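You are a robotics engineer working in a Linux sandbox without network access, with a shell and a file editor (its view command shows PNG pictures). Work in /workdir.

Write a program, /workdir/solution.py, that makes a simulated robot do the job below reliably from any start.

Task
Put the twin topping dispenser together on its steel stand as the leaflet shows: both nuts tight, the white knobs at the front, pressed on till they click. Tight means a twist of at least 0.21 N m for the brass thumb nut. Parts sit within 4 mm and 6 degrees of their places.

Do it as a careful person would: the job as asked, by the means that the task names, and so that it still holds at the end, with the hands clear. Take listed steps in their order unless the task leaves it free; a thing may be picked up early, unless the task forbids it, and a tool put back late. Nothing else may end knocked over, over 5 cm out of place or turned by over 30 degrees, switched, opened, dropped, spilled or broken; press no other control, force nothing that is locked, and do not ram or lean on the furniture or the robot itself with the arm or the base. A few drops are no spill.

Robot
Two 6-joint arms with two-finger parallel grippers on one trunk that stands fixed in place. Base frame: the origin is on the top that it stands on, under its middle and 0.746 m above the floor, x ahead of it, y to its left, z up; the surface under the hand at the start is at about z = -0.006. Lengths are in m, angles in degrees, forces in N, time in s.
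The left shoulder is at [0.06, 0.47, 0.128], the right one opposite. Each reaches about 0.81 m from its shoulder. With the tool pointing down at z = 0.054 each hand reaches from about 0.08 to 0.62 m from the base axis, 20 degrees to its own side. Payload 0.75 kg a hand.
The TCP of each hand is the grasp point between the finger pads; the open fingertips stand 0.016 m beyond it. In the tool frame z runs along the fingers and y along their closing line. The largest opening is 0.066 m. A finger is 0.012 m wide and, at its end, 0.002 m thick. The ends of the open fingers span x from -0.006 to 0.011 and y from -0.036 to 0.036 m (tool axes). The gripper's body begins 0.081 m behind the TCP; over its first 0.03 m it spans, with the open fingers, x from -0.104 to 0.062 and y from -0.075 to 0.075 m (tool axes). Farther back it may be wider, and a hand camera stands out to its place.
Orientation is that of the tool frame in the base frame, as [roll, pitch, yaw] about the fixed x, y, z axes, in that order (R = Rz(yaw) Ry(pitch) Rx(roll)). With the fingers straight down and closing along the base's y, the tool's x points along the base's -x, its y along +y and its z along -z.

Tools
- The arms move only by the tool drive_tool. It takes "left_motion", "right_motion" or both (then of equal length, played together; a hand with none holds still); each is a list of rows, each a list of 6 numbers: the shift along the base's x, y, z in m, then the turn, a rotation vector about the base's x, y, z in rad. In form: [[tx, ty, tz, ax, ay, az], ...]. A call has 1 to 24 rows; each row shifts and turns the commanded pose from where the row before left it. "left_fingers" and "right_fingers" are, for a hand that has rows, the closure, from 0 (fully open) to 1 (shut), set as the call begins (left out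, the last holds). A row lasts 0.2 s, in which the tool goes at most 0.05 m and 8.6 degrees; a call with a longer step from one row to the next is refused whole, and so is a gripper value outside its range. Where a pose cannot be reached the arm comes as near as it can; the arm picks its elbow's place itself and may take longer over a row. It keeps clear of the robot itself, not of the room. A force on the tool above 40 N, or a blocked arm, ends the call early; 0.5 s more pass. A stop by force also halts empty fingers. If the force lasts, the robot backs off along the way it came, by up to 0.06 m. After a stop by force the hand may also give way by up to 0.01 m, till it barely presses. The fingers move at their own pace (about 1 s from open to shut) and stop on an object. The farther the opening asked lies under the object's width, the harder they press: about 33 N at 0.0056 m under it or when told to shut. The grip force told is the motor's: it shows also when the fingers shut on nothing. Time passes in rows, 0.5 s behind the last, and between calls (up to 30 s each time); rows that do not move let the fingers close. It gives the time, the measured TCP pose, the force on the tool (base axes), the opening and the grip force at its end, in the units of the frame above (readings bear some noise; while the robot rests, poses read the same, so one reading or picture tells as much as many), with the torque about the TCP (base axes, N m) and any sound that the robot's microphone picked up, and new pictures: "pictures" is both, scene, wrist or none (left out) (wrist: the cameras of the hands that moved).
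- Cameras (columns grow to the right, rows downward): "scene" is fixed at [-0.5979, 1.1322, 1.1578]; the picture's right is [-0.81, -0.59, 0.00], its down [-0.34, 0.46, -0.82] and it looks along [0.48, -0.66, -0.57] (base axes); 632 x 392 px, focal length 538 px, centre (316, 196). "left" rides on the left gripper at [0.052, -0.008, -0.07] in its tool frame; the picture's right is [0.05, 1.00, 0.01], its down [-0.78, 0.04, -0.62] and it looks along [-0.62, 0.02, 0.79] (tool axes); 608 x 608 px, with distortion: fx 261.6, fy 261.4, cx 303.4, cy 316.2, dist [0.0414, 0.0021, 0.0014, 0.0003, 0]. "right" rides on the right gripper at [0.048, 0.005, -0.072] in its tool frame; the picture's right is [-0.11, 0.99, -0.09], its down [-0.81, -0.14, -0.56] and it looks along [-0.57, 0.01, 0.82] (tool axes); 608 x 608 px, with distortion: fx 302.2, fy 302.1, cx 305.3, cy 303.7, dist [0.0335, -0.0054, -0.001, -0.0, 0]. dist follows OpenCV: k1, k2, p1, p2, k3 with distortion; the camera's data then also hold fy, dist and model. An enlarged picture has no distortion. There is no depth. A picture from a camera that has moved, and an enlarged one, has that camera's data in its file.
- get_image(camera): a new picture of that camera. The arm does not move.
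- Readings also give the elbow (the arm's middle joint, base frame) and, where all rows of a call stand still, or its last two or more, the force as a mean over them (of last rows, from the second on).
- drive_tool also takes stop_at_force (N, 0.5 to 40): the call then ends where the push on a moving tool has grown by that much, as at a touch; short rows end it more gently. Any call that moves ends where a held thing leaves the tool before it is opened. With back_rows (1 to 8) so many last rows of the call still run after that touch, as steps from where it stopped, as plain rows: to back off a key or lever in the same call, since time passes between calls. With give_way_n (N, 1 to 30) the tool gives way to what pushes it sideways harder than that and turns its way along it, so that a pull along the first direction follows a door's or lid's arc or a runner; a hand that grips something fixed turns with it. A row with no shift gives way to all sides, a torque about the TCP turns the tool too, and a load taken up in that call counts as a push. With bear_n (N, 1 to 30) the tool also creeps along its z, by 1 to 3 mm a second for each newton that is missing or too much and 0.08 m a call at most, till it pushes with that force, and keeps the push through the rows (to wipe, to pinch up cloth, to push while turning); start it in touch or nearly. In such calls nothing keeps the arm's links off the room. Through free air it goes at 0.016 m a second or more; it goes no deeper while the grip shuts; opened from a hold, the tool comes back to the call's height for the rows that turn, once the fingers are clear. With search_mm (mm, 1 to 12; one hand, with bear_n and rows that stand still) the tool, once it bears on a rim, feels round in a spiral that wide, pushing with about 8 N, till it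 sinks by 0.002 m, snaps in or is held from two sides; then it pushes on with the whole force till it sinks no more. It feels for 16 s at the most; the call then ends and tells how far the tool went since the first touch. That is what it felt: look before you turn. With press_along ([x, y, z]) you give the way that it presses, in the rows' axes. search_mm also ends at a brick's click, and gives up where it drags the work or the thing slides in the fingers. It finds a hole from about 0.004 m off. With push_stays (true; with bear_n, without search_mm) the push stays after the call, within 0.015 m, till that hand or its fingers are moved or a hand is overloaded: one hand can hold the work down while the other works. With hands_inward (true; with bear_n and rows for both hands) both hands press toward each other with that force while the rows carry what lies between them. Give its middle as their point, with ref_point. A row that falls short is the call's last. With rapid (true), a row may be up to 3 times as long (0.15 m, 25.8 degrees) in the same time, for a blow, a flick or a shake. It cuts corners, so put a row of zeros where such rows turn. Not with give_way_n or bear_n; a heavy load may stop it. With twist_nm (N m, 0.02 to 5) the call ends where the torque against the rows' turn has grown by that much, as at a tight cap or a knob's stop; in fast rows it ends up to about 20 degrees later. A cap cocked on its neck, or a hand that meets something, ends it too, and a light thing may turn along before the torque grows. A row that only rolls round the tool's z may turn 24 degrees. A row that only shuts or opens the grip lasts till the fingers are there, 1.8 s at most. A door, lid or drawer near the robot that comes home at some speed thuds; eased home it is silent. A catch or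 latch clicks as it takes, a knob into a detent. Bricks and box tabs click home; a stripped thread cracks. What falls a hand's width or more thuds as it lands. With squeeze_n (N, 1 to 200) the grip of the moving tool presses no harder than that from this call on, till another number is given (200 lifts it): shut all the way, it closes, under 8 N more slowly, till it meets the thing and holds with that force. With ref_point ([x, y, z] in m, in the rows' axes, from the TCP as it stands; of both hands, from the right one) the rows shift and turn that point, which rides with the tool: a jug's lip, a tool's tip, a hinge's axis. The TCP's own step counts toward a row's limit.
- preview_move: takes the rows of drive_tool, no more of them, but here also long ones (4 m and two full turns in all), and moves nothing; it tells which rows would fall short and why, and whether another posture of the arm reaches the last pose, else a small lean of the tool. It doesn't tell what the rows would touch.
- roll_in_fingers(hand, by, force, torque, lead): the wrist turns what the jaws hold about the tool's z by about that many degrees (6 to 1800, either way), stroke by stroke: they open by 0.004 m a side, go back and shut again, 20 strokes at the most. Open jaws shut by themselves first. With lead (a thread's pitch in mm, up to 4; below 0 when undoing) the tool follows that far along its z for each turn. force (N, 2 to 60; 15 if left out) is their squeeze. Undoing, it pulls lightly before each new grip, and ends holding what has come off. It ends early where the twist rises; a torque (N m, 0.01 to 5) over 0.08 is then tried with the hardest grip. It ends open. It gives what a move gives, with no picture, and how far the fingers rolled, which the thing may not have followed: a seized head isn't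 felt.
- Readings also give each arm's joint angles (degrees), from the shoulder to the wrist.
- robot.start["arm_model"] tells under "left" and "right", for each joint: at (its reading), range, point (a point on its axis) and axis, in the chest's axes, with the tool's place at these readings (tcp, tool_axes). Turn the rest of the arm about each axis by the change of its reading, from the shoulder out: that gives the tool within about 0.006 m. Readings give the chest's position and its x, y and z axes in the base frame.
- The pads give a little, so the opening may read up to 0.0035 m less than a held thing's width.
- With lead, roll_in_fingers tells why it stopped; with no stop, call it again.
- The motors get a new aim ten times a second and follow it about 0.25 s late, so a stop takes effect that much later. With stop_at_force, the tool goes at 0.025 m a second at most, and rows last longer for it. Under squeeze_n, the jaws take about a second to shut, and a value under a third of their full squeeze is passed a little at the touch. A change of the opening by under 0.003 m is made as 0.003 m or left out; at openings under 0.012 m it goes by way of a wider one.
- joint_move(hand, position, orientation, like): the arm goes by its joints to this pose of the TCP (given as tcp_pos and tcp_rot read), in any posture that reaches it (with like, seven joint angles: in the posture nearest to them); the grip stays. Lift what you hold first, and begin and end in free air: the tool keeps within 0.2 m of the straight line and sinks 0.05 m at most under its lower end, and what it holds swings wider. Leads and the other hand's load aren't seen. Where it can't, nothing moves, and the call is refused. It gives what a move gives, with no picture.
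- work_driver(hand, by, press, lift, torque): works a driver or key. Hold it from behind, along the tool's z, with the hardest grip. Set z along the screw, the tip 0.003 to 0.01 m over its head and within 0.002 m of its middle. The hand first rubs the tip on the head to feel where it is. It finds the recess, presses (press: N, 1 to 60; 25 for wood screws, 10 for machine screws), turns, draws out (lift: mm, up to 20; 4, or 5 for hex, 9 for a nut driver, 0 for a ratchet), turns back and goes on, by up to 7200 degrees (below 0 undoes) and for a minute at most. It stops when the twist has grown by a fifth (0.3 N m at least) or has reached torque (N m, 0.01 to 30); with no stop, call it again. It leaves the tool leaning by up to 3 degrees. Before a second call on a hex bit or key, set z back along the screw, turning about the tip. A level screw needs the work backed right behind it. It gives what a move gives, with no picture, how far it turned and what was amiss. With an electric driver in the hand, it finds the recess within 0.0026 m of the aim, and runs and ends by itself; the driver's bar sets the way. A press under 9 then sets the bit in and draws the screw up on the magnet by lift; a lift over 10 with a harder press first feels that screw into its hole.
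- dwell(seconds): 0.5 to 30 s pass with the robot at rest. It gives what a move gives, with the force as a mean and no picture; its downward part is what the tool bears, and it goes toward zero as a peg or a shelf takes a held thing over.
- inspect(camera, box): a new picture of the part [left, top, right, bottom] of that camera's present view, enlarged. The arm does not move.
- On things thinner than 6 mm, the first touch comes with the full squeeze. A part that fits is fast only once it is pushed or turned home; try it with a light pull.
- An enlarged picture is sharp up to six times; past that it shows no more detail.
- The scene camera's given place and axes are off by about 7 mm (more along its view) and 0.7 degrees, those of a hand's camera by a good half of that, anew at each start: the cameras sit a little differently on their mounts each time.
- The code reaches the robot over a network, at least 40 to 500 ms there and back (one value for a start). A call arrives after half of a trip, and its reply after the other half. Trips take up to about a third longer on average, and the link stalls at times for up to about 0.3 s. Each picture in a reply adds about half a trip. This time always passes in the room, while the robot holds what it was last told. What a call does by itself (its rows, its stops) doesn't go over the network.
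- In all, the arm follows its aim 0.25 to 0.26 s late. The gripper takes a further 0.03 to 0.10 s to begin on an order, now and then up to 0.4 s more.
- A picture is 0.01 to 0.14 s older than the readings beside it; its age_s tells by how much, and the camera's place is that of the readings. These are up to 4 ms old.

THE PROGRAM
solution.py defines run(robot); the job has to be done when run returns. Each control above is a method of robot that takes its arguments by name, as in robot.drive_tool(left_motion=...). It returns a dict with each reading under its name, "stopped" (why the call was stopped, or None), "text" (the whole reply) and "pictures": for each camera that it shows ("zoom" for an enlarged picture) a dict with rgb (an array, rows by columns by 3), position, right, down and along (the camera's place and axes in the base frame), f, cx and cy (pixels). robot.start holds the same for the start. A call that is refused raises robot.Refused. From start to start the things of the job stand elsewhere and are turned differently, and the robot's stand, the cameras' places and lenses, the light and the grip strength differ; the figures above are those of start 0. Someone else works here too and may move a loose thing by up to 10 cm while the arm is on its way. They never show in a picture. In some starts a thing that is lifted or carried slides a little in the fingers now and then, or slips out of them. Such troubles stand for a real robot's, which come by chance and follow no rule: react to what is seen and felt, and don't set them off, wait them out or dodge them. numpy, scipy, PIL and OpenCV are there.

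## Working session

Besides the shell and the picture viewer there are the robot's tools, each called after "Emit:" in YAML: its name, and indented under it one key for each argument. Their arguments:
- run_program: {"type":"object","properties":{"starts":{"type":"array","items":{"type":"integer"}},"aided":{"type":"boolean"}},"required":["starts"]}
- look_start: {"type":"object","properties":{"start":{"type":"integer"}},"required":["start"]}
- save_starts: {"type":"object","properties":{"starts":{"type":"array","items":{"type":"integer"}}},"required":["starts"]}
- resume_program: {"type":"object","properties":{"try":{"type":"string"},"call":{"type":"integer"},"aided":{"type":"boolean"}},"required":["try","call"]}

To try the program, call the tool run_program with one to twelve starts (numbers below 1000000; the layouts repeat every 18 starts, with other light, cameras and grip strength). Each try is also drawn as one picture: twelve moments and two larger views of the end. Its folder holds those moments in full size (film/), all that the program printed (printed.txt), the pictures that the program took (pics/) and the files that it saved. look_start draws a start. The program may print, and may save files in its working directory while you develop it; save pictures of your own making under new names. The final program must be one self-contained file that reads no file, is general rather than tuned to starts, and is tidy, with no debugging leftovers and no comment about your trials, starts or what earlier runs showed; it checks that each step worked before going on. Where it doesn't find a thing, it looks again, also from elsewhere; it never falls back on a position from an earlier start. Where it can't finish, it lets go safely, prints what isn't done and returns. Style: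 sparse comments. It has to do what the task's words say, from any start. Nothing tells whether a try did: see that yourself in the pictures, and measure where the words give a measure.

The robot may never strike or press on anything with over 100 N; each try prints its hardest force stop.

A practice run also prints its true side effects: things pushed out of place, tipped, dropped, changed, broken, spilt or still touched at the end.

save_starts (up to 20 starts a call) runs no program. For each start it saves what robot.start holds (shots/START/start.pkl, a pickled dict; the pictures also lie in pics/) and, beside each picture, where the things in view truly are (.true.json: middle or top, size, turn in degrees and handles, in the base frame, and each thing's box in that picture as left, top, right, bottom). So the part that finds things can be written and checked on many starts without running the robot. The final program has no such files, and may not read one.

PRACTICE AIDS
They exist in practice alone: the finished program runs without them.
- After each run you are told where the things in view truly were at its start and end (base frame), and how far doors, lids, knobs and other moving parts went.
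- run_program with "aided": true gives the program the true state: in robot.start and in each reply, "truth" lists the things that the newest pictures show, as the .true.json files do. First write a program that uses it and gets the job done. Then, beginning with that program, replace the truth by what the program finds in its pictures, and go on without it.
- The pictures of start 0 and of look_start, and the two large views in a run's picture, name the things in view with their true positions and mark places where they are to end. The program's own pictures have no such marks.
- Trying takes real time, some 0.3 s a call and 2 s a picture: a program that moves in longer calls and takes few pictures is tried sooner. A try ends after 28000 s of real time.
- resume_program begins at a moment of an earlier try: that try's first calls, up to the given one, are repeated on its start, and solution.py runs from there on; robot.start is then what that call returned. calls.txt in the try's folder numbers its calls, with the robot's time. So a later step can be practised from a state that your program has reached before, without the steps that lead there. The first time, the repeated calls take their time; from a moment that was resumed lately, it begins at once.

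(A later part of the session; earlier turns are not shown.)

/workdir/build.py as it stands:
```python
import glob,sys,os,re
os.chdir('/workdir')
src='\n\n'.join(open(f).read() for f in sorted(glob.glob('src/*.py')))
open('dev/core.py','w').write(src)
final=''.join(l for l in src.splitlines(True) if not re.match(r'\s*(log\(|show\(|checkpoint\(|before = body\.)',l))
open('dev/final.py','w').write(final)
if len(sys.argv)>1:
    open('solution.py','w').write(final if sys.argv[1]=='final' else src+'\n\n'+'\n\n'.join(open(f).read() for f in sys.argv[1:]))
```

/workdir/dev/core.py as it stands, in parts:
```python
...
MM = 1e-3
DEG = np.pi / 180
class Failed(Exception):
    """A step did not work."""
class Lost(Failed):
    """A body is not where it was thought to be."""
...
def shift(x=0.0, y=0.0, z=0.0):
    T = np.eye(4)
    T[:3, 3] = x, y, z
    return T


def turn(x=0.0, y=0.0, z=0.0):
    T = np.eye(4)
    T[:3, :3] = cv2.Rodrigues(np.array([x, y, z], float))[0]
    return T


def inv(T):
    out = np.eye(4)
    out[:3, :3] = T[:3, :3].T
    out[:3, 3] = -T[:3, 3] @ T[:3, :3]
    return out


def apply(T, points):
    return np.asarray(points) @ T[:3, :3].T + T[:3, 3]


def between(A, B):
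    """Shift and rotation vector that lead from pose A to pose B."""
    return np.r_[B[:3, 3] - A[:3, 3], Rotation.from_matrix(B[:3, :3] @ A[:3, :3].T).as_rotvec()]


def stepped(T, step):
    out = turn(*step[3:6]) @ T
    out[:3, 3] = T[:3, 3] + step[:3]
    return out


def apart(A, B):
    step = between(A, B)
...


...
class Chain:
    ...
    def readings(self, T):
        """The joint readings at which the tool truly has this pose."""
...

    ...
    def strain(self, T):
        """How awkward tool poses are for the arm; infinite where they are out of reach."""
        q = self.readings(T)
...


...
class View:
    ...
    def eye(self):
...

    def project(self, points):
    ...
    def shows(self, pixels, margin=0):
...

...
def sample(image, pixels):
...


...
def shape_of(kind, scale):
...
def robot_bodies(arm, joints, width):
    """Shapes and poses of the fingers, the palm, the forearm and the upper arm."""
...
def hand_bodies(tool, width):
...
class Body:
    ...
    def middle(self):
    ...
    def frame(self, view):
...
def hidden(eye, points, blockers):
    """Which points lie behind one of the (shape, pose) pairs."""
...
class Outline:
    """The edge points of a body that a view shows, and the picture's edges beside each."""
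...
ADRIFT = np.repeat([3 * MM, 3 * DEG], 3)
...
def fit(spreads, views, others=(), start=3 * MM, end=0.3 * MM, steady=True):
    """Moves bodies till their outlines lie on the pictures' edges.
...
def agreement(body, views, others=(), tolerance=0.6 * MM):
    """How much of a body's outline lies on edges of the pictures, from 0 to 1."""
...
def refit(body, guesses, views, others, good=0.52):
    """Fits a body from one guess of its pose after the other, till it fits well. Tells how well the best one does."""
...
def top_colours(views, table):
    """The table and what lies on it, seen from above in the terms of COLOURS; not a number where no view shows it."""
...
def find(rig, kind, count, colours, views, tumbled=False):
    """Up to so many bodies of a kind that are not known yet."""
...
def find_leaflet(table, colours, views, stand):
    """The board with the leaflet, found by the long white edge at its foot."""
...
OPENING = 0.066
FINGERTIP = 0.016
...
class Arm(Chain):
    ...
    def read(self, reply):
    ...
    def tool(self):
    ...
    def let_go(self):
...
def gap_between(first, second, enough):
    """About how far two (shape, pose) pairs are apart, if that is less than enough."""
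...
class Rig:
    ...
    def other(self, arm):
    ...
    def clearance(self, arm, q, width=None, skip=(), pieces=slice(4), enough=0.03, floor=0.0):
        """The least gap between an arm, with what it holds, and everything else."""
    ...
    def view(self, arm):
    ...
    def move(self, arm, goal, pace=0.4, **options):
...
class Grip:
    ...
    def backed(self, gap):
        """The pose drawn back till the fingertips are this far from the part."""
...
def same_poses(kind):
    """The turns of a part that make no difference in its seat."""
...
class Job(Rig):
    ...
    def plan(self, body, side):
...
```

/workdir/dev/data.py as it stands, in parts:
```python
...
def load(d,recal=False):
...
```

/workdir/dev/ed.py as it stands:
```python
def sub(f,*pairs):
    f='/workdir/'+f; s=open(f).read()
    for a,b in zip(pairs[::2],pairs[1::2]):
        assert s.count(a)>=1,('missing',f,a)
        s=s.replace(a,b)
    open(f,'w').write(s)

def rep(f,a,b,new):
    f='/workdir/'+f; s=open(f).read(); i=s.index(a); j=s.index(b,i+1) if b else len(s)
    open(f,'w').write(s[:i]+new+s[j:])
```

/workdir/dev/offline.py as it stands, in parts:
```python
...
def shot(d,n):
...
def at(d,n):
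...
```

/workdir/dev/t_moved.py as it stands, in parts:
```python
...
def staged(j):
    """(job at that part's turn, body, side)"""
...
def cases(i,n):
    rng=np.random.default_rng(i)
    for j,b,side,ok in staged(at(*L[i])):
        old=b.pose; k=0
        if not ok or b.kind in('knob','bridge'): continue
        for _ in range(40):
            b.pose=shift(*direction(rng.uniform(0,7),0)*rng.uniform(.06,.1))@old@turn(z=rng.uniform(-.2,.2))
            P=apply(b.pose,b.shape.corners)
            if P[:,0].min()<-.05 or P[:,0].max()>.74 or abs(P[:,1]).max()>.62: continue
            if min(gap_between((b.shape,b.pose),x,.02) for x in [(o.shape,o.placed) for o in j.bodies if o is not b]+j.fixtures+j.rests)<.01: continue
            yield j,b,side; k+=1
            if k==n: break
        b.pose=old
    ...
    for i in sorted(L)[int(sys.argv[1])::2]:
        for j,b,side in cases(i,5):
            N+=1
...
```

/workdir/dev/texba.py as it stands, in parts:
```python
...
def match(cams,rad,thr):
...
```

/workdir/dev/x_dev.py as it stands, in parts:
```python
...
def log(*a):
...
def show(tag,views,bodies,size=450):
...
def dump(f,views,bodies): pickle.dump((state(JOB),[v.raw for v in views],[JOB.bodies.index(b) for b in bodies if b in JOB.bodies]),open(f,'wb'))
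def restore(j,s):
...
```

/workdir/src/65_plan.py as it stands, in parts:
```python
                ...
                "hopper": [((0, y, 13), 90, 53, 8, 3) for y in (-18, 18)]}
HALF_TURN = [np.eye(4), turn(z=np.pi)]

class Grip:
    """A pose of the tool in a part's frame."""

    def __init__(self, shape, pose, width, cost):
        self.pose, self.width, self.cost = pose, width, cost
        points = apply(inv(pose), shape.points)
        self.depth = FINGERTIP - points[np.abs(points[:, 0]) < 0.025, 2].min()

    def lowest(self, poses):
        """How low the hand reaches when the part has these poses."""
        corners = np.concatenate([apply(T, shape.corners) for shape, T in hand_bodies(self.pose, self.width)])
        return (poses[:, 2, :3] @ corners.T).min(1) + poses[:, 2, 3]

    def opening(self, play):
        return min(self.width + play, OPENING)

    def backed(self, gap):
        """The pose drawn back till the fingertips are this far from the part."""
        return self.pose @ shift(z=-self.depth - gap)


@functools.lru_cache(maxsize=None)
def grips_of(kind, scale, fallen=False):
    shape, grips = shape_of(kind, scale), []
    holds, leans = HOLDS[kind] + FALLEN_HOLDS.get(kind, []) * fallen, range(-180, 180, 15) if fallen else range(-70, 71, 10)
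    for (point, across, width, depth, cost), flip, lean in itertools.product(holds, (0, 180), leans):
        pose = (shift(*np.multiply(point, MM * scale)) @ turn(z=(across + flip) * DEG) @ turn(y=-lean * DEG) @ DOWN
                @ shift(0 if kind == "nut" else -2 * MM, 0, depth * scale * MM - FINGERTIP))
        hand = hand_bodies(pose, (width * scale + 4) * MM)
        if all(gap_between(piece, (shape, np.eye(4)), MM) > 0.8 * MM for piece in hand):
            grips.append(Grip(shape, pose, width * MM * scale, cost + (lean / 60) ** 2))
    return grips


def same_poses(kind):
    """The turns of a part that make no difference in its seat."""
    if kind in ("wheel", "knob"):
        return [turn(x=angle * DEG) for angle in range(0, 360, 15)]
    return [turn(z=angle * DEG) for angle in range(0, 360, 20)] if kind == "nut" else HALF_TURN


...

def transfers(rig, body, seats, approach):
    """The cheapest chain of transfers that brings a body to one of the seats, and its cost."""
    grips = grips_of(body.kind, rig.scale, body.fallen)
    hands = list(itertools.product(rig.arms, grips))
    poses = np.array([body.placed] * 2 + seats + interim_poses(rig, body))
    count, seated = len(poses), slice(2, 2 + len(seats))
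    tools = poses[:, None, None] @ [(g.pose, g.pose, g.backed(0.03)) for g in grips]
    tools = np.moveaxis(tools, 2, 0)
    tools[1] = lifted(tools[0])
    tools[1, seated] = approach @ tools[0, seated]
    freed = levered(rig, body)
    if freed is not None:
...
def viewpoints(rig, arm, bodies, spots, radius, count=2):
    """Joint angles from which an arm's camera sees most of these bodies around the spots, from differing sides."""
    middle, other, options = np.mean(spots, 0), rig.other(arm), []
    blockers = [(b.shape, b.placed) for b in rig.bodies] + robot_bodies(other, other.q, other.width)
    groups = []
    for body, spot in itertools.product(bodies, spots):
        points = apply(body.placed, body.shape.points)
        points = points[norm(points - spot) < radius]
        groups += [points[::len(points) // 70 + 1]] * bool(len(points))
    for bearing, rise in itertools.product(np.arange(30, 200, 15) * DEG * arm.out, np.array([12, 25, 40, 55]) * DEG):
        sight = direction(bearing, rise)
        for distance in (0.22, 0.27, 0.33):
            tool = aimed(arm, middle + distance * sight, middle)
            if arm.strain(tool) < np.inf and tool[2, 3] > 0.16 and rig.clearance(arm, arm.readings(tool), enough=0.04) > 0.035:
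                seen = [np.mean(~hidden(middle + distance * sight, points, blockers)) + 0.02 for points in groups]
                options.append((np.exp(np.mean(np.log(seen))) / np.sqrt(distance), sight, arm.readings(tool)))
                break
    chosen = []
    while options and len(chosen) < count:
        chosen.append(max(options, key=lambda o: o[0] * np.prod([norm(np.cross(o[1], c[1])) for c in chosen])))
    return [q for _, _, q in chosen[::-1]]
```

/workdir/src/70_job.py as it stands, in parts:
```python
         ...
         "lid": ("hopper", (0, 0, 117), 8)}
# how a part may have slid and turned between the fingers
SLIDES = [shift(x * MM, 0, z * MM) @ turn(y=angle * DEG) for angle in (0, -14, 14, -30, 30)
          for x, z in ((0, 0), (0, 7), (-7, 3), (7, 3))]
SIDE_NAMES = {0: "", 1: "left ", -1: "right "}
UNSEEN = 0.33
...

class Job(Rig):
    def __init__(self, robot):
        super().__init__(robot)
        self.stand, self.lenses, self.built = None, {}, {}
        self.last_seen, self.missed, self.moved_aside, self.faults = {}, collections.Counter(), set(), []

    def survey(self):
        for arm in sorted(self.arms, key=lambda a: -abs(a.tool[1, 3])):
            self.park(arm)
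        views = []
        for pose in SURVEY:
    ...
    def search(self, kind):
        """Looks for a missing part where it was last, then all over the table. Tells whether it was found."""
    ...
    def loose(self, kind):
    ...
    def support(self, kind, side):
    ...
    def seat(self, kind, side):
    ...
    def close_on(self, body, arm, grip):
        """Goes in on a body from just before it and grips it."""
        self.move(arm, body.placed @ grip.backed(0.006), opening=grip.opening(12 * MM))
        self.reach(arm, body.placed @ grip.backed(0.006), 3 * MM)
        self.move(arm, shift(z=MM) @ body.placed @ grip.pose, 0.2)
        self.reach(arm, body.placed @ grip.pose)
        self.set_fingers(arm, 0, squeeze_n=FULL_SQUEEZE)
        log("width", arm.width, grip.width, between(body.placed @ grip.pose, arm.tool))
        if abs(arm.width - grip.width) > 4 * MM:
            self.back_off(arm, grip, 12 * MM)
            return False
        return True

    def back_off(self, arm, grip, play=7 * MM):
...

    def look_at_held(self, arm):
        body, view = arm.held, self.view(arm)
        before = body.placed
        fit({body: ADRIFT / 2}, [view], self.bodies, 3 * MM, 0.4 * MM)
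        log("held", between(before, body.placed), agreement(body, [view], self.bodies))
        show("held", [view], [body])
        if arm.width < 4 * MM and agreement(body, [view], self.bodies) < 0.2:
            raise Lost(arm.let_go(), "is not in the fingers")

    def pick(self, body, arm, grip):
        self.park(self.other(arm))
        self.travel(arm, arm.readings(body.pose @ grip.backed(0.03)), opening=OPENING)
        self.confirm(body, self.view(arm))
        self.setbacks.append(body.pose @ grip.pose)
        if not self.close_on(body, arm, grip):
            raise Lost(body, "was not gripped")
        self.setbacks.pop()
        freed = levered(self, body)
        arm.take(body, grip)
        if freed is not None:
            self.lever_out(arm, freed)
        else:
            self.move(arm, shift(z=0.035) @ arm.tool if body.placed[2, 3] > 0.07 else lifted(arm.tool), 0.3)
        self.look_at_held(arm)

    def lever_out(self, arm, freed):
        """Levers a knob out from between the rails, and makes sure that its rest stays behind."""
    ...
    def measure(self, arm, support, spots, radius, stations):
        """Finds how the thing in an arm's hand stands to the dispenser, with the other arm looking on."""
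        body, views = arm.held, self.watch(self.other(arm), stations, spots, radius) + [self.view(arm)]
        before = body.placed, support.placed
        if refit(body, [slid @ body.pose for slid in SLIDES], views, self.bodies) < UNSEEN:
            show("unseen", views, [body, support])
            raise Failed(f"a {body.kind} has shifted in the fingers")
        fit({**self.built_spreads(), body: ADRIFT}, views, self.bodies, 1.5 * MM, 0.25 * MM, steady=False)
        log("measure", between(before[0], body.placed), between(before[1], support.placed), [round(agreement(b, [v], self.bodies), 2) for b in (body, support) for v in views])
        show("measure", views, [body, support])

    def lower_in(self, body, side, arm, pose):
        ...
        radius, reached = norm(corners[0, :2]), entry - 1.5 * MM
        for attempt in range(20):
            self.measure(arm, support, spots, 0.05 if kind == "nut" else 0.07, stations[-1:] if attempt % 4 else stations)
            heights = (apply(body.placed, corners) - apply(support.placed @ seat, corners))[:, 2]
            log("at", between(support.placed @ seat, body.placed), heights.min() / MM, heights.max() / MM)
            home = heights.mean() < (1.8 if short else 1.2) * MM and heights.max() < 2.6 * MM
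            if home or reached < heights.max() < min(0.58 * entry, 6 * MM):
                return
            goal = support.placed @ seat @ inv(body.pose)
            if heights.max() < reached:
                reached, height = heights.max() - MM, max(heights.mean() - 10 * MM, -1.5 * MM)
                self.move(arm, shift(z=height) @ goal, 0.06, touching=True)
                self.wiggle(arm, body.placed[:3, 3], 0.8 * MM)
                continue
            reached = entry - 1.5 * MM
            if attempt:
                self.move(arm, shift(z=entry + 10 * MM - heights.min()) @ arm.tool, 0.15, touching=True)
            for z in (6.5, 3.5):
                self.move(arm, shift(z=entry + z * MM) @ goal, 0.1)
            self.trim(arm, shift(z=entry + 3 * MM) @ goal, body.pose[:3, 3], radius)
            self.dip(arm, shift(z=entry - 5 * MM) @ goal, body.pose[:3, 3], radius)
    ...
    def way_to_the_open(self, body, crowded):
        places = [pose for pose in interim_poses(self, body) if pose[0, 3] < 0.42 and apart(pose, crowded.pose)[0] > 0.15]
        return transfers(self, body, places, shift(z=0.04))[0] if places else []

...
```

View /tmp/m.png

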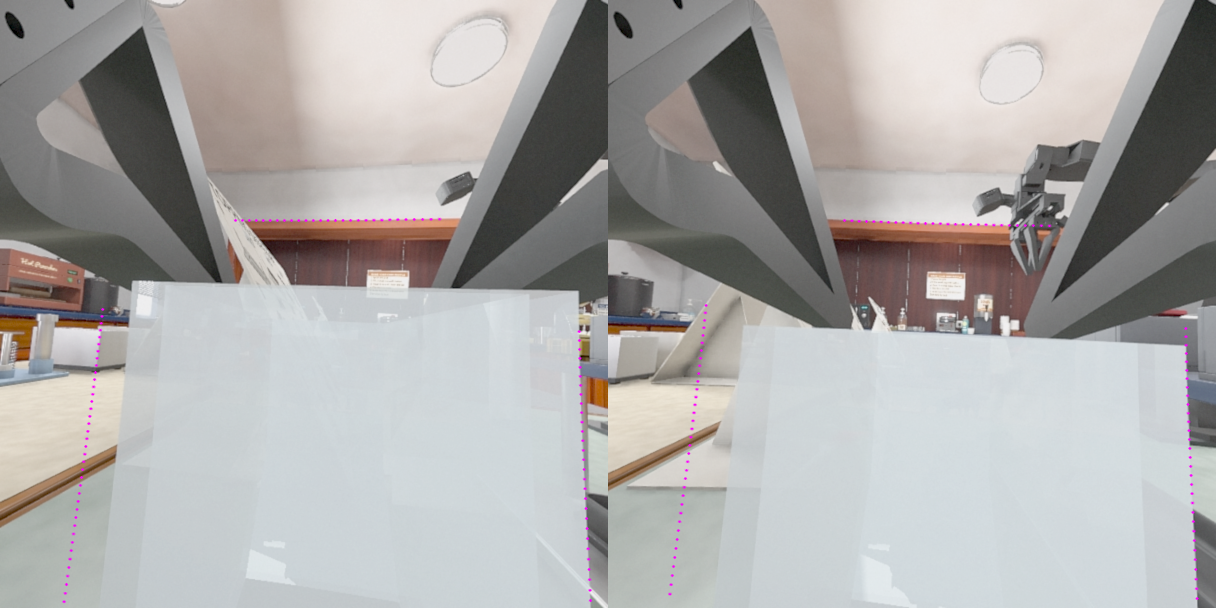

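```bash
cd /workdir; python3 - <<'E'
import re,glob,numpy as np
for f in sorted(glob.glob('runs/0[67]*_start*/log.txt')):
    L=open(f).read().split('\n'); kind=''
    for a,b in zip(L,L[1:]):
        if ' == ' in a: kind=a.split()[2]
        if ' refit ' in a and (' measure ' in b or 'shifted' in b):
            v=eval(a.split('refit')[1])
            if len(v)>(3 if kind=='dish' else 1): print(f[5:-8],kind,a[:150],b.split(']')[0].split('[')[-1])
E
python3 - <<'E'
import re,glob,numpy as np,collections
H=collections.defaultdict(list)
for f in sorted(glob.glob('/workdir/runs/0[67]*_start*/log.txt')):
    kind=''
    for a in open(f):
        if ' == ' in a: kind=a.split()[2]
        m=re.match(r'\d+ held \[.*\|.*\] ([\d.]+)$',a)
        if m: H[kind].append(float(m[1]))
for k,v in H.items(): print(k,len(v),np.sort(v)[:6],np.median(v))
E
```

```text
060_start16 hopper 644 refit [0.36, 0.24, 0.25, 0.26, 0.2, 0.2, 0.19, 0.2, 0.32, 0.41, 0.71] -13.2 1.8 1.5 | 1.0 8.0 -0.1
060_start17 dish 78 refit [0.33, 0.33, 0.29, 0.3, 0.23, 0.24, 0.23, 0.25, 0.74] -1.1 -1.5 -2.6 | -11.9 0.4 -0.9
067_start109 lid 1004 refit [0.46, 0.73] -0.3 0.2 -7.2 | -2.9 -0.1 -0.0
067_start112 nut 380 refit [0.49, 0.4, 0.42, 0.41, 0.45, 0.34, 0.33, 0.36, 0.41, 0.4, 0.39, 0.4, 0.31, 0.33, 0.35, 0.35, 0.36, 0.37, 0.36, 0.35] -0.3 0.6 0.0 | 0.1 0.1 0.0
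067_start112 chute 622 refit [0.51, 0.51, 0.46, 0.45, 0.43, 0.36, 0.31, 0.35, 0.46, 0.28, 0.48, 0.23, 0.24, 0.24, 0.29, 0.24, 0.2, 0.23, 0.19, 0.21] 0.1 1.9 0.2 | 0.8 -0.2 0.3
067_start112 chute 632 refit [0.51, 0.5, 0.51, 0.5, 0.39, 0.29, 0.33, 0.24, 0.45, 0.44, 0.4, 0.25, 0.22, 0.25, 0.21, 0.27, 0.23, 0.21, 0.22, 0.18] -0.1 -0.1 -0.4 | -0.4 0.5 -0.2
067_start112 chute 636 refit [0.48, 0.54] 0.1 -0.2 0.3 | -0.2 -0.4 0.1
067_start112 chute 640 refit [0.46, 0.46, 0.48, 0.44, 0.42, 0.28, 0.44, 0.28, 0.45, 0.45, 0.39, 0.4, 0.26, 0.26, 0.29, 0.27, 0.27, 0.23, 0.2, 0.16] 0.1 -0.3 -0.0 | -0.3 -0.0 0.1
067_start112 hopper 771 refit [0.5, 0.5, 0.5, 0.38, 0.24, 0.28, 0.26, 0.2, 0.2, 0.2, 0.24, 0.21, 0.23, 0.24, 0.22, 0.21, 0.22, 0.22, 0.23, 0.21] 2.8 -3.1 -5.1 | -0.5 -1.3 -0.3
067_start112 hopper 778 refit [0.47, 0.41, 0.36, 0.41, 0.32, 0.3, 0.25, 0.32, 0.21, 0.15, 0.22, 0.16, 0.26, 0.24, 0.24, 0.24, 0.2, 0.21, 0.24, 0.17] -0.8 0.7 0.1 | -0.1 0.1 0.4
067_start112 hopper 789 refit [0.47, 0.43, 0.33, 0.43, 0.34, 0.33, 0.3, 0.25, 0.24, 0.2, 0.24, 0.2, 0.26, 0.24, 0.26, 0.22, 0.2, 0.2, 0.24, 0.2] 0.7 -0.1 -0.2 | 0.2 -0.1 -0.3
067_start112 hopper 800 refit [0.48, 0.42, 0.33, 0.42, 0.32, 0.3, 0.25, 0.32, 0.21, 0.18, 0.24, 0.16, 0.26, 0.24, 0.22, 0.23, 0.2, 0.19, 0.24, 0.17] -0.5 0.1 -0.0 | -0.1 0.2 0.2
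067_start112 hopper 844 refit [0.46, 0.49, 0.33, 0.39, 0.21, 0.2, 0.23, 0.22, 0.26, 0.27, 0.24, 0.25, 0.21, 0.19, 0.21, 0.22, 0.2, 0.23, 0.22, 0.2] 0.2 1.2 -0.7 | -0.2 -0.8 -0.3
067_start112 hopper 852 refit [0.44, 0.39, 0.31, 0.37, 0.19, 0.24, 0.19, 0.25, 0.27, 0.29, 0.26, 0.28, 0.18, 0.19, 0.17, 0.19, 0.21, 0.19, 0.23, 0.19] -0.5 0.7 -0.2 | 0.2 0.1 0.4
067_start112 hopper 856 refit [0.46, 0.39, 0.34, 0.36, 0.19, 0.25, 0.19, 0.26, 0.22, 0.25, 0.27, 0.29, 0.19, 0.18, 0.17, 0.21, 0.22, 0.21, 0.25, 0.21] 0.0 -0.4 0.0 | -0.1 -0.1 -0.1
068_start110 hopper 791 refit [0.48, 0.28, 0.35, 0.44, 0.29, 0.2, 0.28, 0.24, 0.72] -0.2 -2.6 4.7 | -13.4 -0.5 -0.5
068_start110 lid 1046 refit [0.46, 0.4, 0.41, 0.72] -0.3 0.3 2.0 | -1.0 0.3 -0.0
069_start112 hopper 786 refit [0.47, 0.39, 0.47, 0.39, 0.28, 0.22, 0.25, 0.24, 0.24, 0.19, 0.26, 0.2, 0.25, 0.26, 0.22, 0.23, 0.24, 0.25, 0.22, 0.21] -0.4 1.5 -0.1 | 0.0 0.1 0.2
069_start112 hopper 790 refit [0.48, 0.38, 0.48, 0.38, 0.26, 0.25, 0.24, 0.27, 0.23, 0.19, 0.25, 0.2, 0.24, 0.25, 0.22, 0.23, 0.24, 0.25, 0.23, 0.23] 0.2 0.3 0.2 | -0.1 0.0 -0.1
069_start112 hopper 819 refit [0.47, 0.38, 0.3, 0.4, 0.26, 0.23, 0.24, 0.26, 0.28, 0.31, 0.28, 0.29, 0.2, 0.22, 0.24, 0.23, 0.24, 0.25, 0.23, 0.25] 0.4 1.0 -0.9 | 0.0 -0.0 0.1
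069_start112 hopper 825 refit [0.41, 0.43, 0.31, 0.39, 0.22, 0.26, 0.28, 0.28, 0.29, 0.31, 0.29, 0.31, 0.22, 0.23, 0.21, 0.17, 0.27, 0.25, 0.28, 0.25] 1.4 0.8 -0.0 | 0.4 -1.6 0.0
069_start112 hopper 829 refit [0.43, 0.43, 0.37, 0.39, 0.22, 0.27, 0.28, 0.25, 0.25, 0.27, 0.29, 0.32, 0.21, 0.24, 0.21, 0.19, 0.27, 0.26, 0.28, 0.26] -0.3 -0.0 -0.1 | -0.1 0.2 0.0
069_start112 hopper 833 refit [0.44, 0.44, 0.36, 0.39, 0.22, 0.27, 0.27, 0.25, 0.27, 0.28, 0.32, 0.31, 0.23, 0.23, 0.23, 0.24, 0.28, 0.26, 0.29, 0.25] 0.1 0.1 0.0 | 0.0 -0.0 -0.1
069_start112 knob 968 refit [0.46, 0.48, 0.28, 0.48, 0.43, 0.32, 0.23, 0.5, 0.47, 0.47, 0.31, 0.35, 0.24, 0.25, 0.25, 0.27, 0.37, 0.31, 0.29, 0.31] 1.3 1.8 -0.8 | 0.2 -0.7 0.2
070_start122 bridge 227 refit [0.51, 0.84] 0.6 1.4 -4.2 | -0.6 -7.7 0.0
072_start125 dish 89 refit [0.41, 0.42, 0.36, 0.34, 0.22, 0.29, 0.23, 0.26, 0.68, 0.68, 0.68] 2.3 -2.2 -4.0 | -11.5 -2.0 -2.4
072_start130 hopper 998 refit [0.5, 0.49, 0.47, 0.46, 0.28, 0.27, 0.28, 0.3, 0.29, 0.27, 0.29, 0.28, 0.21, 0.25, 0.22, 0.22, 0.26, 0.24, 0.25, 0.27] -0.3 0.3 -0.2 | 0.1 0.0 0.0
072_start130 hopper 1002 refit [0.48, 0.5, 0.45, 0.48, 0.29, 0.29, 0.3, 0.3, 0.31, 0.28, 0.31, 0.29, 0.24, 0.27, 0.23, 0.23, 0.28, 0.28, 0.27, 0.26] 2.1 0.5 -0.1 | 0.3 -1.6 0.0
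072_start130 lid 1228 refit [0.5, 0.68] 1.9 1.7 -3.7 | -0.6 -2.8 0.6
dish 49 [0.214 0.37  0.563 0.616 0.639 0.647] 0.712
bridge 38 [0.6   0.643 0.664 0.675 0.69  0.69 ] 0.7495
nut 106 [0.583 0.595 0.603 0.618 0.629 0.63 ] 0.697
chute 75 [0.472 0.489 0.518 0.519 0.536 0.539] 0.607
wheel 69 [0.509 0.512 0.565 0.566 0.574 0.574] 0.624
hopper 81 [0.235 0.269 0.387 0.426 0.457 0.484] 0.648
knob 146 [0.401 0.419 0.426 0.454 0.479 0.495] 0.611
lid 69 [0.374 0.512 0.53  0.547 0.563 0.574] 0.68
room 100 [0.353 0.523 0.561 0.566 0.567 0.578] 0.606
 63 [0.374 0.424 0.46  0.482 0.503 0.516] 0.641
```

```bash
cd /workdir && python3 - <<'E'
exec(open('/workdir/dev/ed.py').read())
sub('src/70_job.py','''# how a part may have slid and turned between the fingers
SLIDES = [shift(x * MM, 0, z * MM) @ turn(y=angle * DEG) for angle in (0, -14, 14, -30, 30)
          for x, z in ((0, 0), (0, 7), (-7, 3), (7, 3))]
''','','''

class Job(Rig):''','''

def slid_poses(body):
    """How a held part may have slid, turned or sunk between the fingers."""
    slides = [shift(x * MM, 0, z * MM) @ turn(y=angle * DEG) for angle in (0, -14, 14, -30, 30)
              for x, z in ((0, 0), (0, 7), (-7, 3), (7, 3))]
    sinks = [shift(*-depth * MM * body.holder.tool[2, :3]) for depth in (13, 19, 25)]
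    return [slid @ body.pose for slid in slides + sinks]


class Job(Rig):''','''refit(body, [slid @ body.pose for slid in SLIDES], views, self.bodies)''','''refit(body, slid_poses(body), views, self.bodies)''')
rep('src/70_job.py','    def look_at_held(','    def pick(','''    def look_at_held(self, arm):
        body, views = arm.held, [self.view(arm)]
        before = body.placed
        fit({body: ADRIFT / 2}, views, self.bodies, 3 * MM, 0.4 * MM)
        seen, nearest = agreement(body, views, self.bodies), body.pose
        if seen < 0.4 and refit(body, slid_poses(body), views, self.bodies, 0.6) < 0.5:
            body.pose = nearest
            if arm.width < 4 * MM and seen < 0.2:
                raise Lost(arm.let_go(), "is not in the fingers")
        log("held", between(before, body.placed), agreement(body, views, self.bodies))
        show("held", views, [body])

''')
E
python3 build.py; cd dev; cat > t_b.py <<'E'
from offline import *
import re
core.log=lambda *a:None
for d in sorted(glob.glob('../runs/06[79]_*')+glob.glob('../runs/07[02]_*')):
    d=d[8:]; L=open(f'../runs/{d}/log.txt').read().split('\n'); first=False
    for l in L:
        if ' == ' in l and 'room' not in l: kind,side=l.split()[2],int(l.split()[3]); first=True
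        if ' measure ' in l and first and kind!='knob':
            first=False; n=int(l.split()[0]); s,raw,ids=pickle.load(open(f'../runs/{d}/v{n:03d}_measure.pkl','rb'))
            core.TAP=NS(n=0); j=Job(NS(start=pickle.load(open(f'../runs/{d}/start.pkl','rb')))); restore(j,s)
            a=[a for a in j.arms if a.held][0]; b=a.held
            pose=min((j.seat(kind,side)@T for T in same_poses(kind)),key=lambda T:apart(T,b.placed)[1])
            c=[round(1e3*j.clearance(a,a.readings(pose@inv(b.pose)@shift(z=-z)),skip=(b,j.other(a)),pieces=slice(2,4))) for z in (0,.025,.05)]
            o=j.other(a); g=min(gap_between(x,y,.05) for x in robot_bodies(o,o.q,o.width) for y in robot_bodies(a,a.readings(pose@a.grip.backed(.025)),a.width))
            if min(c)<6 or g<.015: print(d,n,kind,c,round(g*1e3),flush=True)
E
time python3 t_b.py
```

```text
069_start118 741 hopper [30, 30, 30] 12
070_start123 757 hopper [30, 30, 30] 10
070_start123 812 hopper [30, 30, 30] 11
072_start125 89 dish [0, -1, -6] 50
072_start130 916 hopper [30, 30, 30] -7
real	0m12.638s
user	0m17.810s
sys	0m1.884s
```

```bash
cd /workdir/dev; sed -i 's/if not ok or b.kind in(.knob.,.bridge.): continue/if not ok or b.kind in("knob","bridge") or b.pose[0,3]<FAR: continue/; s/^L={}/L={}; FAR=.42/; s/cases(i,5)/cases(i,14)/; s/range(40)/range(80)/' t_moved.py; sed -i 's/if len(s\[.bodies.\])==16 and .kr. in s:/if len(s["bodies"])==16 and "kr" in s and min(s["agree"])>.3:/' t_moved.py; (OMP_NUM_THREADS=1 timeout 560 python3 t_moved.py 0 > /tmp/m0.txt &  OMP_NUM_THREADS=1 timeout 560 python3 t_moved.py 1 > /tmp/m1.txt; wait); cat /tmp/m0.txt /tmp/m1.txt
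```

```text
0 hopper [650.  39.] 88 STUCK
0 hopper [622. -21.] 93 STUCK
0 hopper [629. -42.] 94 STUCK
0 hopper [640.  36.] 88 STUCK
0 hopper [637.  60.] 89 STUCK
6 chute [566.  14.] 71 needs room
6 chute [624. -27.] 70 STUCK
6 chute [598. -58.] 66 STUCK
6 chute [569.  18.] 63 needs room
6 chute [603. -39.] 64 needs room
6 chute [610.   9.] 70 needs room
6 chute [588. -34.] 57 needs room
6 chute [560.  28.] 71 needs room
6 chute [582.  10.] 62 needs room
6 chute [616. -25.] 64 needs room
6 chute [609. -50.] 61 needs room
11 hopper [638. 103.] 51 STUCK
11 hopper [639.  74.] 55 STUCK
11 hopper [653. 120.] 58 STUCK
11 hopper [651. 121.] 52 STUCK
546 11
1 lid [565.  39.] 69 STUCK
1 lid [559.  48.] 70 STUCK
3 chute [566.  75.] 142 needs room
3 chute [575.  58.] 138 needs room
3 chute [559.  97.] 137 needs room
7 chute [ 616. -140.] 24 STUCK
7 chute [ 622. -161.] 41 STUCK
7 chute [ 616. -134.] 34 STUCK
7 chute [ 623. -100.] 31 STUCK
16 chute [596. -46.] 66 STUCK
16 chute [601. -27.] 74 STUCK
16 lid [553. -72.] -10 STUCK
16 lid [527. -68.] -6 STUCK
16 lid [ 573. -129.] -4 STUCK
16 lid [558. -51.] -7 STUCK
16 lid [559. -61.] -1 STUCK
471 13
```

```bash
cd /workdir/dev; cat > t_skew.py <<'E'
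from t_moved import *
core.log=lambda *a:None
bad=pickle.load(open('/tmp/bad0.pkl','rb'))+pickle.load(open('/tmp/bad1.pkl','rb')); pickle.dump(bad,open('bad.pkl','wb'))
for i in sorted({b[0] for b in bad}):
    for j,b,side,ok in staged(at(*L[i])):
        old=b.pose
        for _,kind,s,pose in [x for x in bad if x[:3]==(i,b.kind,side)]:
            k=copy.copy(j); k.bodies=[o for o in j.bodies if o is b or o in j.built.values() or o.kind=='leaflet']; R=[]
            for yaw in (0,-12,12,-24,24):
                b.pose=pose@turn(z=yaw*DEG); R.append(len(k.plan(b,side)[0]))
            print(i,kind,(pose[:2,3]*1e3).round(),R,flush=True)
        b.pose=old
E
time python3 t_skew.py 0
```

```text
0 hopper [650.  39.] [0, 0, 1, 0, 1]
0 hopper [622. -21.] [0, 0, 1, 0, 1]
0 hopper [629. -42.] [0, 0, 1, 0, 1]
0 hopper [640.  36.] [0, 0, 1, 0, 1]
0 hopper [637.  60.] [0, 0, 1, 0, 1]
1 lid [565.  39.] [0, 2, 0, 2, 1]
1 lid [559.  48.] [0, 2, 1, 2, 1]
6 chute [624. -27.] [0, 0, 0, 0, 1]
6 chute [598. -58.] [0, 0, 0, 1, 0]
7 chute [ 616. -140.] [0, 1, 0, 1, 0]
7 chute [ 622. -161.] [0, 0, 0, 0, 1]
7 chute [ 616. -134.] [0, 1, 0, 1, 0]
7 chute [ 623. -100.] [0, 1, 0, 1, 0]
11 hopper [638. 103.] [0, 0, 0, 0, 0]
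11 hopper [639.  74.] [0, 0, 0, 1, 0]
11 hopper [653. 120.] [0, 0, 0, 0, 0]
11 hopper [651. 121.] [0, 0, 0, 0, 0]
16 chute [596. -46.] [0, 1, 0, 1, 1]
16 chute [601. -27.] [0, 2, 1, 1, 1]
16 lid [553. -72.] [0, 0, 1, 1, 1]
16 lid [527. -68.] [0, 1, 1, 1, 1]
16 lid [ 573. -129.] [0, 0, 0, 0, 0]
16 lid [558. -51.] [0, 0, 0, 1, 1]
16 lid [559. -61.] [0, 0, 1, 1, 1]
real	0m48.960s
user	0m48.798s
sys	0m2.265s
```

```bash
cd /workdir; grep -H "== room" runs/06[079]*/log.txt runs/07*/log.txt | cut -c6-90; awk '$1>=700' runs/069_start116/log.txt | grep "FAILED\|search\|==\|checkpoint" | cut -c1-170 | head -30
```

```text
060_start17/log.txt:35 == room lid lid left [140.0 0.0 -4.9]
067_start112/log.txt:37 == room knob knob left [140.0 -60.0 13.6]
069_start116/log.txt:94 == room lid hopper right [140.0 -20.0 -1.0]
069_start116/log.txt:124 == room hopper hopper right [140.0 -20.0 -1.0]
069_start116/log.txt:141 == room hopper lid left [380.0 160.0 -1.0]
069_start116/log.txt:163 == room hopper chute right [140.0 -180.0 -1.0]
069_start116/log.txt:906 == room hopper knob left [140.0 -40.0 15.9]
072_start125/log.txt:37 == room lid lid left [140.0 0.0 -4.1]
716 checkpoint 1756 s cpu 228 MB 483
716 == wheel 1 left 0 lean 0 0.0239 [-48.0, 26.0, 71.0, -19.0, 61.0, -49.0]
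751 checkpoint 1825 s cpu 232 MB 483
751 == wheel -1 right 0 lean 0 0.0239 [41.0, 21.0, 74.0, 15.0, 76.0, 40.0]
795 checkpoint 1943 s cpu 237 MB 483
795 == hopper -1 right 0 lean 30 0.055 [56.0, 15.0, 73.0, -22.0, 75.0, 60.0]
890 checkpoint 2310 s cpu 246 MB 483
890 FAILED no hand can bring a hopper to its seat
890 checkpoint 2311 s cpu 246 MB 483
906 == room hopper knob left [140.0 -40.0 15.9]
924 FAILED no hand can bring a hopper to its seat
924 checkpoint 2378 s cpu 251 MB 483
940 FAILED no hand can bring a hopper to its seat
940 checkpoint 2408 s cpu 254 MB 483
953 FAILED no hand can bring a hopper to its seat
953 checkpoint 2431 s cpu 257 MB 483
966 FAILED no hand can bring a hopper to its seat
966 checkpoint 2455 s cpu 260 MB 483
979 FAILED no hand can bring a hopper to its seat
979 checkpoint 2477 s cpu 262 MB 483
992 FAILED no hand can bring a hopper to its seat
992 checkpoint 2499 s cpu 265 MB 483
1005 FAILED no hand can bring a hopper to its seat
1005 checkpoint 2520 s cpu 268 MB 483
1018 FAILED no hand can bring a hopper to its seat
1018 checkpoint 2541 s cpu 271 MB 483
1031 FAILED no hand can bring a hopper to its seat
1031 checkpoint 2563 s cpu 274 MB 483
1044 FAILED no hand can bring a hopper to its seat
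1044 checkpoint 2583 s cpu 277 MB 483
```

```bash
cd /workdir && python3 - <<'E'
exec(open('/workdir/dev/ed.py').read())
sub('src/65_plan.py','''    """A pose of the tool in a part's frame."""

    def __init__(self, shape, pose, width, cost):
        self.pose, self.width, self.cost = pose, width, cost
''','''    """A pose of the tool in a part's frame. With a skew, the closing fingers turn the part on the table."""

    def __init__(self, shape, pose, width, cost, skew=0):
        self.pose, self.width, self.cost = pose, width, cost
        self.skew, self.slack = skew, 0.04 * abs(skew)
''','''min(self.width + play, OPENING)''','''min(self.width + self.slack + play, OPENING)''',
'''def same_poses(kind):''','''@functools.lru_cache(maxsize=None)
def skewed_grips(kind, scale):
    """Grips on thin walls and handles for a part that no hand can meet squarely."""
    shape, grips = shape_of(kind, scale), []
    for square, skew in itertools.product((g for g in grips_of(kind, scale) if g.width < 0.015), (-24, -12, 12, 24)):
        pivot = shift(*apply(square.pose, (0, 0, FINGERTIP / 2)))
        grip = Grip(shape, pivot @ turn(z=skew * DEG) @ inv(pivot) @ square.pose, square.width, square.cost + abs(skew), skew * DEG)
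        if clear_of(shape, grip):
            grips.append(grip)
    return grips


def same_poses(kind):''',
'''        hand = hand_bodies(pose, (width * scale + 4) * MM)
        if all(gap_between(piece, (shape, np.eye(4)), MM) > 0.8 * MM for piece in hand):
            grips.append(Grip(shape, pose, width * MM * scale, cost + (lean / 60) ** 2))
    return grips
''','''        grips.append(Grip(shape, pose, width * MM * scale, cost + (lean / 60) ** 2))
    return [grip for grip in grips if grip.clears(shape)]
''','''        grip = Grip(shape, pivot @ turn(z=skew * DEG) @ inv(pivot) @ square.pose, square.width, square.cost + abs(skew), skew * DEG)
        if clear_of(shape, grip):
            grips.append(grip)
    return grips
''','''        pose = pivot @ turn(z=skew * DEG) @ inv(pivot) @ square.pose
        grips.append(Grip(shape, pose, square.width, square.cost + abs(skew), skew * DEG))
    return [grip for grip in grips if grip.clears(shape)]
''','''    def opening(self, play):''','''    def clears(self, shape):
        return all(gap_between(piece, (shape, np.eye(4)), MM) > 0.8 * MM for piece in hand_bodies(self.pose, self.opening(4 * MM)))

    def opening(self, play):''',
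'''def transfers(rig, body, seats, approach):''','''def transfers(rig, body, seats, approach, askew=False):''',
'''    grips = grips_of(body.kind, rig.scale, body.fallen)
''','''    grips = grips_of(body.kind, rig.scale, body.fallen) + (skewed_grips(body.kind, rig.scale) if askew else [])
''')
sub('src/70_job.py','''transfers(self, body, places, shift(z=0.04))[0]''','''transfers(self, body, places, shift(z=0.04), askew=not body.fallen)[0]''',
'''        if abs(arm.width - grip.width) > 4 * MM:
            self.back_off(arm, grip, 12 * MM)''','''        if not -4 * MM < arm.width - grip.width < 4 * MM + grip.slack:
            self.back_off(arm, grip, 12 * MM)''',
'''        self.look_at_held(arm)
        self.move(arm, shift(z=8 * MM)''','''        self.look_at_held(arm)
        pose = stepped(pose, between(pose, body.placed) * np.eye(6)[5])
        self.move(arm, shift(z=8 * MM)''')
rep('src/70_job.py','def slid_poses(','class Job(','''def slid_poses(body):
    """How a held part may have slid, turned or sunk between the fingers."""
    up, skew = body.holder.tool[2, :3], body.holder.grip.skew
    squarings = [turn(*share * skew * up) for share in (1, 0.7, 0.35) if skew]
    slides = [shift(x * MM, 0, z * MM) @ turn(y=angle * DEG) for angle in (0, -14, 14, -30, 30)
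              for x, z in ((0, 0), (0, 7), (-7, 3), (7, 3))]
    sinks = [shift(*-depth * MM * up) for depth in (13, 19, 25)]
    return [change @ body.pose for change in squarings + slides + sinks]


''')
E
python3 build.py; cd dev; cat > t_skew.py <<'E'
from t_moved import *
core.log=lambda *a:None
bad=pickle.load(open('bad.pkl','rb'))
def say(k,b):
    t=time.time(); c=k.way_to_the_open(b,b); print(b.kind,(b.pose[:2,3]*1e3).round(),[(x.arm.side,round(x.grip.width*1e3),round(x.grip.skew/DEG),round(np.arccos(-x.grip.pose[2,2])/DEG)) for x in c],round(time.time()-t,1),flush=True)
d='072_start127'
j0=at(d,37); rig,V0=load(d); LF=find_leaflet(rig.table,top_colours(V0,rig.table),V0,j0.stand)[0]; pickle.dump((round(LF.shape.high[1]/.205,3),LF.pose),open('/tmp/leaf127.pkl','wb'))
j,V,_=shot(d,1008); j.bodies=[LF if b.kind=='leaflet' else b for b in j.bodies]
f=find(j,'lid',1,top_colours(V,j.table),V,True); j.bodies+=f; say(j,f[0])
j=at('069_start116',890); say(j,j.loose('hopper')[0])
for i in sorted({b[0] for b in bad}):
    for j,b,side,ok in staged(at(*L[i])):
        old=b.pose
        for _,kind,s,pose in [x for x in bad if x[:3]==(i,b.kind,side)]:
            b.pose=pose; print(i,end=' '); say(j,b)
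        b.pose=old
E
time python3 t_skew.py 0
```

```text
lid [590.  64.] [('left', 12, 24, 50)] 0.3
hopper [667. -75.] [] 1.0
0 hopper [650.  39.] [] 0.8
0 hopper [622. -21.] [] 0.5
0 hopper [629. -42.] [] 0.5
0 hopper [640.  36.] [] 0.5
0 hopper [637.  60.] [] 0.5
1 lid [565.  39.] [('right', 12, -12, 50)] 0.2
1 lid [559.  48.] [('right', 12, -12, 50)] 0.2
6 chute [624. -27.] [] 0.2
6 chute [598. -58.] [] 0.2
7 chute [ 616. -140.] [('right', 3, -12, 30)] 0.2
7 chute [ 622. -161.] [] 0.2
7 chute [ 616. -134.] [('right', 3, -12, 20)] 0.1
7 chute [ 623. -100.] [('right', 3, -12, 30)] 0.1
11 hopper [638. 103.] [] 0.9
11 hopper [639.  74.] [] 0.6
11 hopper [653. 120.] [] 0.6
11 hopper [651. 121.] [] 0.6
16 chute [596. -46.] [] 0.2
16 chute [601. -27.] [] 0.2
16 lid [553. -72.] [('right', 12, 12, 20)] 0.2
16 lid [527. -68.] [('right', 12, 24, 20)] 0.2
16 lid [ 573. -129.] [] 0.2
16 lid [558. -51.] [('right', 12, 24, 20)] 0.2
16 lid [559. -61.] [('right', 12, 12, 20)] 0.2
real	0m58.624s
user	0m59.465s
sys	0m1.723s
```

```bash
cd /workdir && python3 - <<'E'
exec(open('/workdir/dev/ed.py').read())
sub('src/65_plan.py','''"""Grips on thin walls and handles for a part that no hand can meet squarely."""''','''"""Grips for a flat-sided part that no hand can meet squarely."""''',
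'''(g for g in grips_of(kind, scale) if g.width < 0.015), (-24, -12, 12, 24)''','''grips_of(kind, scale) * (kind in FLAT_SIDED), (-24, -16, -8, 8, 16, 24)''',
'''        return all(gap_between(piece, (shape, np.eye(4)), MM) > 0.8 * MM for piece in hand_bodies(self.pose, self.opening(4 * MM)))
''','''        hand = hand_bodies(self.pose, max(self.width + 4 * MM, self.opening(6 * MM) - 2 * MM))
        return all(gap_between(piece, (shape, np.eye(4)), MM) > 0.8 * MM for piece in hand)
''','''HALF_TURN = ''','''FLAT_SIDED = ("dish", "chute", "hopper", "lid")
HALF_TURN = ''')
E
python3 build.py; cd dev; time python3 t_skew.py 0
```

```text
lid [590.  64.] [('left', 37, -8, 30)] 0.6
hopper [667. -75.] [('right', 3, -8, 50)] 1.6
0 hopper [650.  39.] [] 1.1
0 hopper [622. -21.] [] 0.6
0 hopper [629. -42.] [] 0.7
0 hopper [640.  36.] [] 0.7
0 hopper [637.  60.] [] 0.7
1 lid [565.  39.] [('right', 12, -8, 50)] 0.7
1 lid [559.  48.] [('right', 12, -8, 50)] 0.5
6 chute [624. -27.] [] 0.6
6 chute [598. -58.] [] 0.4
7 chute [ 616. -140.] [('right', 3, -8, 20)] 0.5
7 chute [ 622. -161.] [('right', 46, 16, 50)] 0.4
7 chute [ 616. -134.] [('right', 3, -16, 30)] 0.4
7 chute [ 623. -100.] [('right', 56, -8, 30)] 0.3
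11 hopper [638. 103.] [] 1.3
11 hopper [639.  74.] [] 0.7
11 hopper [653. 120.] [] 0.7
11 hopper [651. 121.] [] 0.8
16 chute [596. -46.] [('right', 54, -8, 30)] 0.6
16 chute [601. -27.] [('left', 45, -8, 50)] 0.4
16 lid [553. -72.] [('right', 36, -8, 20)] 0.6
16 lid [527. -68.] [('left', 36, 8, 60)] 0.5
16 lid [ 573. -129.] [] 0.5
16 lid [558. -51.] [('right', 36, -16, 30)] 0.4
16 lid [559. -61.] [('right', 12, 8, 20)] 0.4
real	1m7.862s
user	1m7.976s
sys	0m2.284s
```

```bash
cd /workdir && python3 - <<'E'
exec(open('/workdir/dev/ed.py').read())
sub('src/70_job.py','''            goal = support.placed @ seat @ inv(body.pose)
''','''            goal = support.placed @ seat @ inv(body.pose)
            if any(self.clearance(arm, arm.readings(goal @ shift(z=-back)), skip=(body, self.other(arm)), pieces=slice(2, 4)) < 0
                   for back in (0, 0.025, 0.05)):
                raise Failed(f"a {kind} has turned in the fingers")
''')
sub('src/65_plan.py','''    groups = []
''','''    leaving = hand_bodies(other.tool @ shift(z=-other.grip.depth - 0.025), OPENING) if other.held else []

    def roomy(tool):
        return (arm.strain(tool) < np.inf and tool[2, 3] > 0.16 and rig.clearance(arm, arm.readings(tool), enough=0.04) > 0.035
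                and all(gap_between(own, piece, 0.025) > 0.02 for own in hand_bodies(tool, OPENING) for piece in leaving))

    groups = []
''','''            if arm.strain(tool) < np.inf and tool[2, 3] > 0.16 and rig.clearance(arm, arm.readings(tool), enough=0.04) > 0.035:
''','''            if roomy(tool):
''')
E
python3 build.py; cd dev; cat > t_ph.py <<'E'
from offline import *
import re
core.log=lambda *a:None
for d in sorted(glob.glob('../runs/06[45789]_*')+glob.glob('../runs/07[02]_*')):
    d=d[8:]; L=open(f'../runs/{d}/log.txt').read().split('\n')
    for i,l in enumerate(L):
        if ' search ' in l and 'array' in l:
            n=int(l.split()[0]); nxt=[int(re.search(r'v(\d+)_',f)[1]) for f in glob.glob(f'../runs/{d}/v*_*.pkl')]; m=min([x for x in nxt if x>n],default=None)
            if m is None: continue
            try:
                j,V,_=shot(d,n); k,_,_=shot(d,m)
            except Exception as e: continue
            if len(k.bodies)<=len(j.bodies): continue
            b=k.bodies[len(j.bodies)]
            mid=[bool(v.shows(v.project(b.middle),5) and not hidden(v.eye,b.middle[None],[(o.shape,o.placed) for o in j.bodies]+v.links)[0] and sample(v.fingers,v.project(b.middle)[None,None])[0,0]==0) for v in V]
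            print(d,n,b.kind,round(b.agreement,2),[len(Outline(v,b,j.bodies)) for v in V],sum(mid),flush=True)
E
python3 t_ph.py
```

```text
064_start0 65 nut 0.6 [61, 82, 55, 89] 4
064_start0 96 wheel 0.55 [98, 0, 134, 0] 2
064_start0 143 knob 0.57 [71, 77, 42, 60] 4
064_start0 193 chute 0.52 [230, 220, 189, 196] 4
064_start0 225 hopper 0.56 [283, 411, 257, 337] 4
064_start10 67 nut 0.57 [57, 86, 54, 85] 4
064_start10 102 wheel 0.62 [132, 128, 122, 121] 4
064_start10 153 knob 0.56 [79, 44, 57, 55] 4
064_start10 209 chute 0.47 [288, 82, 184, 111] 4
064_start10 267 lid 0.54 [171, 122, 160, 179] 4
064_start10 298 hopper 0.54 [272, 220, 252, 249] 4
064_start11 66 nut 0.67 [80, 66, 64, 26] 3
064_start11 103 wheel 0.63 [162, 178, 169, 152] 4
064_start11 157 knob 0.6 [59, 62, 83, 55] 4
064_start11 291 chute 0.66 [0, 37, 48, 0] 0
064_start11 326 lid 0.6 [167, 216, 176, 158] 4
064_start12 74 nut 0.59 [28, 54, 35, 59] 3
064_start12 106 wheel 0.61 [132, 124, 128, 129] 4
064_start12 166 knob 0.6 [52, 91, 31, 15] 3
064_start12 224 chute 0.56 [132, 151, 150, 134] 4
064_start12 250 lid 0.6 [146, 146, 151, 149] 4
064_start12 281 hopper 0.47 [241, 310, 354, 294] 4
064_start2 66 nut 0.65 [57, 87, 38, 75] 4
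064_start2 98 wheel 0.47 [143, 158, 162, 129] 4
064_start2 149 knob 0.44 [64, 60, 58, 43, 74, 78, 62, 71] 8
064_start2 188 chute 0.52 [139, 207, 125, 224] 4
064_start2 217 lid 0.61 [152, 179, 139, 140] 4
064_start2 251 hopper 0.46 [343, 304, 318, 314] 4
064_start3 65 nut 0.66 [66, 77, 53, 96] 4
064_start3 98 wheel 0.55 [158, 139, 134, 176] 4
064_start3 166 knob 0.37 [61, 72, 69, 55, 0, 0, 0, 18] 5
064_start3 213 lid 0.52 [180, 189, 142, 123] 4
064_start3 243 hopper 0.59 [313, 261, 500, 272] 4
065_start10 70 dish 0.55 [224, 288, 253, 167] 4
065_start10 230 nut 0.59 [63, 70, 65, 63] 4
065_start10 288 nut 0.53 [56, 50, 65, 62] 4
065_start10 497 nut 0.63 [50, 74, 51, 69] 4
065_start10 754 chute 0.47 [120, 0, 228, 307] 3
065_start10 1166 knob 0.52 [79, 54, 74, 55] 4
065_start11 276 nut 0.63 [67, 72, 56, 87] 4
065_start11 645 chute 0.55 [92, 147, 214, 169] 4
065_start11 935 hopper 0.65 [404, 366, 358, 378] 4
065_start11 1083 knob 0.67 [60, 65, 62, 69] 4
065_start12 126 bridge 0.67 [367, 337, 324, 319] 4
065_start12 630 chute 0.46 [119, 178, 127, 127] 4
065_start12 783 wheel 0.63 [133, 133, 97, 136] 4
065_start2 170 nut 0.62 [74, 57, 61, 68] 4
065_start2 785 hopper 0.53 [300, 127, 284, 337, 341, 431, 438, 431] 7
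065_start2 919 knob 0.55 [60, 67, 57, 60] 4
065_start3 123 bridge 0.66 [448, 395, 377, 393] 4
065_start3 514 chute 0.53 [156, 61, 147, 62] 2
065_start3 626 chute 0.46 [243, 229, 170, 269] 4
067_start108 341 nut 0.59 [62, 63, 51, 82] 3
067_start111 482 chute 0.52 [222, 161, 134, 262] 4
067_start112 925 knob 0.47 [44, 44, 56, 59] 4
068_start110 735 hopper 0.62 [152, 156, 137, 200] 2
069_start112 1012 knob 0.56 [62, 72, 56, 65] 4
069_start114 75 dish 0.5 [262, 194, 271, 225] 4
069_start115 799 hopper 0.54 [249, 469, 298, 291] 4
069_start116 94 lid 0.58 [0, 18, 88, 41] 1
069_start116 124 hopper 0.5 [310, 293, 304, 311] 4
069_start116 259 bridge 0.63 [428, 341, 399, 434] 4
070_start121 110 hopper 0.57 [11, 100, 0, 230, 492, 460, 418, 494] 5
070_start122 89 dish 0.5 [241, 251, 172, 220, 340, 318, 259, 301] 8
070_start122 184 bridge 0.67 [323, 286, 293, 326, 401, 400, 399, 365] 8
070_start122 775 chute 0.57 [179, 147, 145, 145, 223, 187, 192, 191] 8
072_start125 700 chute 0.49 [181, 150, 110, 205, 214, 186, 182, 180] 8
072_start126 793 hopper 0.6 [31, 0, 0, 11, 29, 0, 0] 0
072_start126 842 hopper 0.5 [0, 130, 282, 12, 408, 491, 428] 4
072_start130 119 dish 0.43 [284, 297, 252, 258, 387, 349, 343, 332] 8
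```

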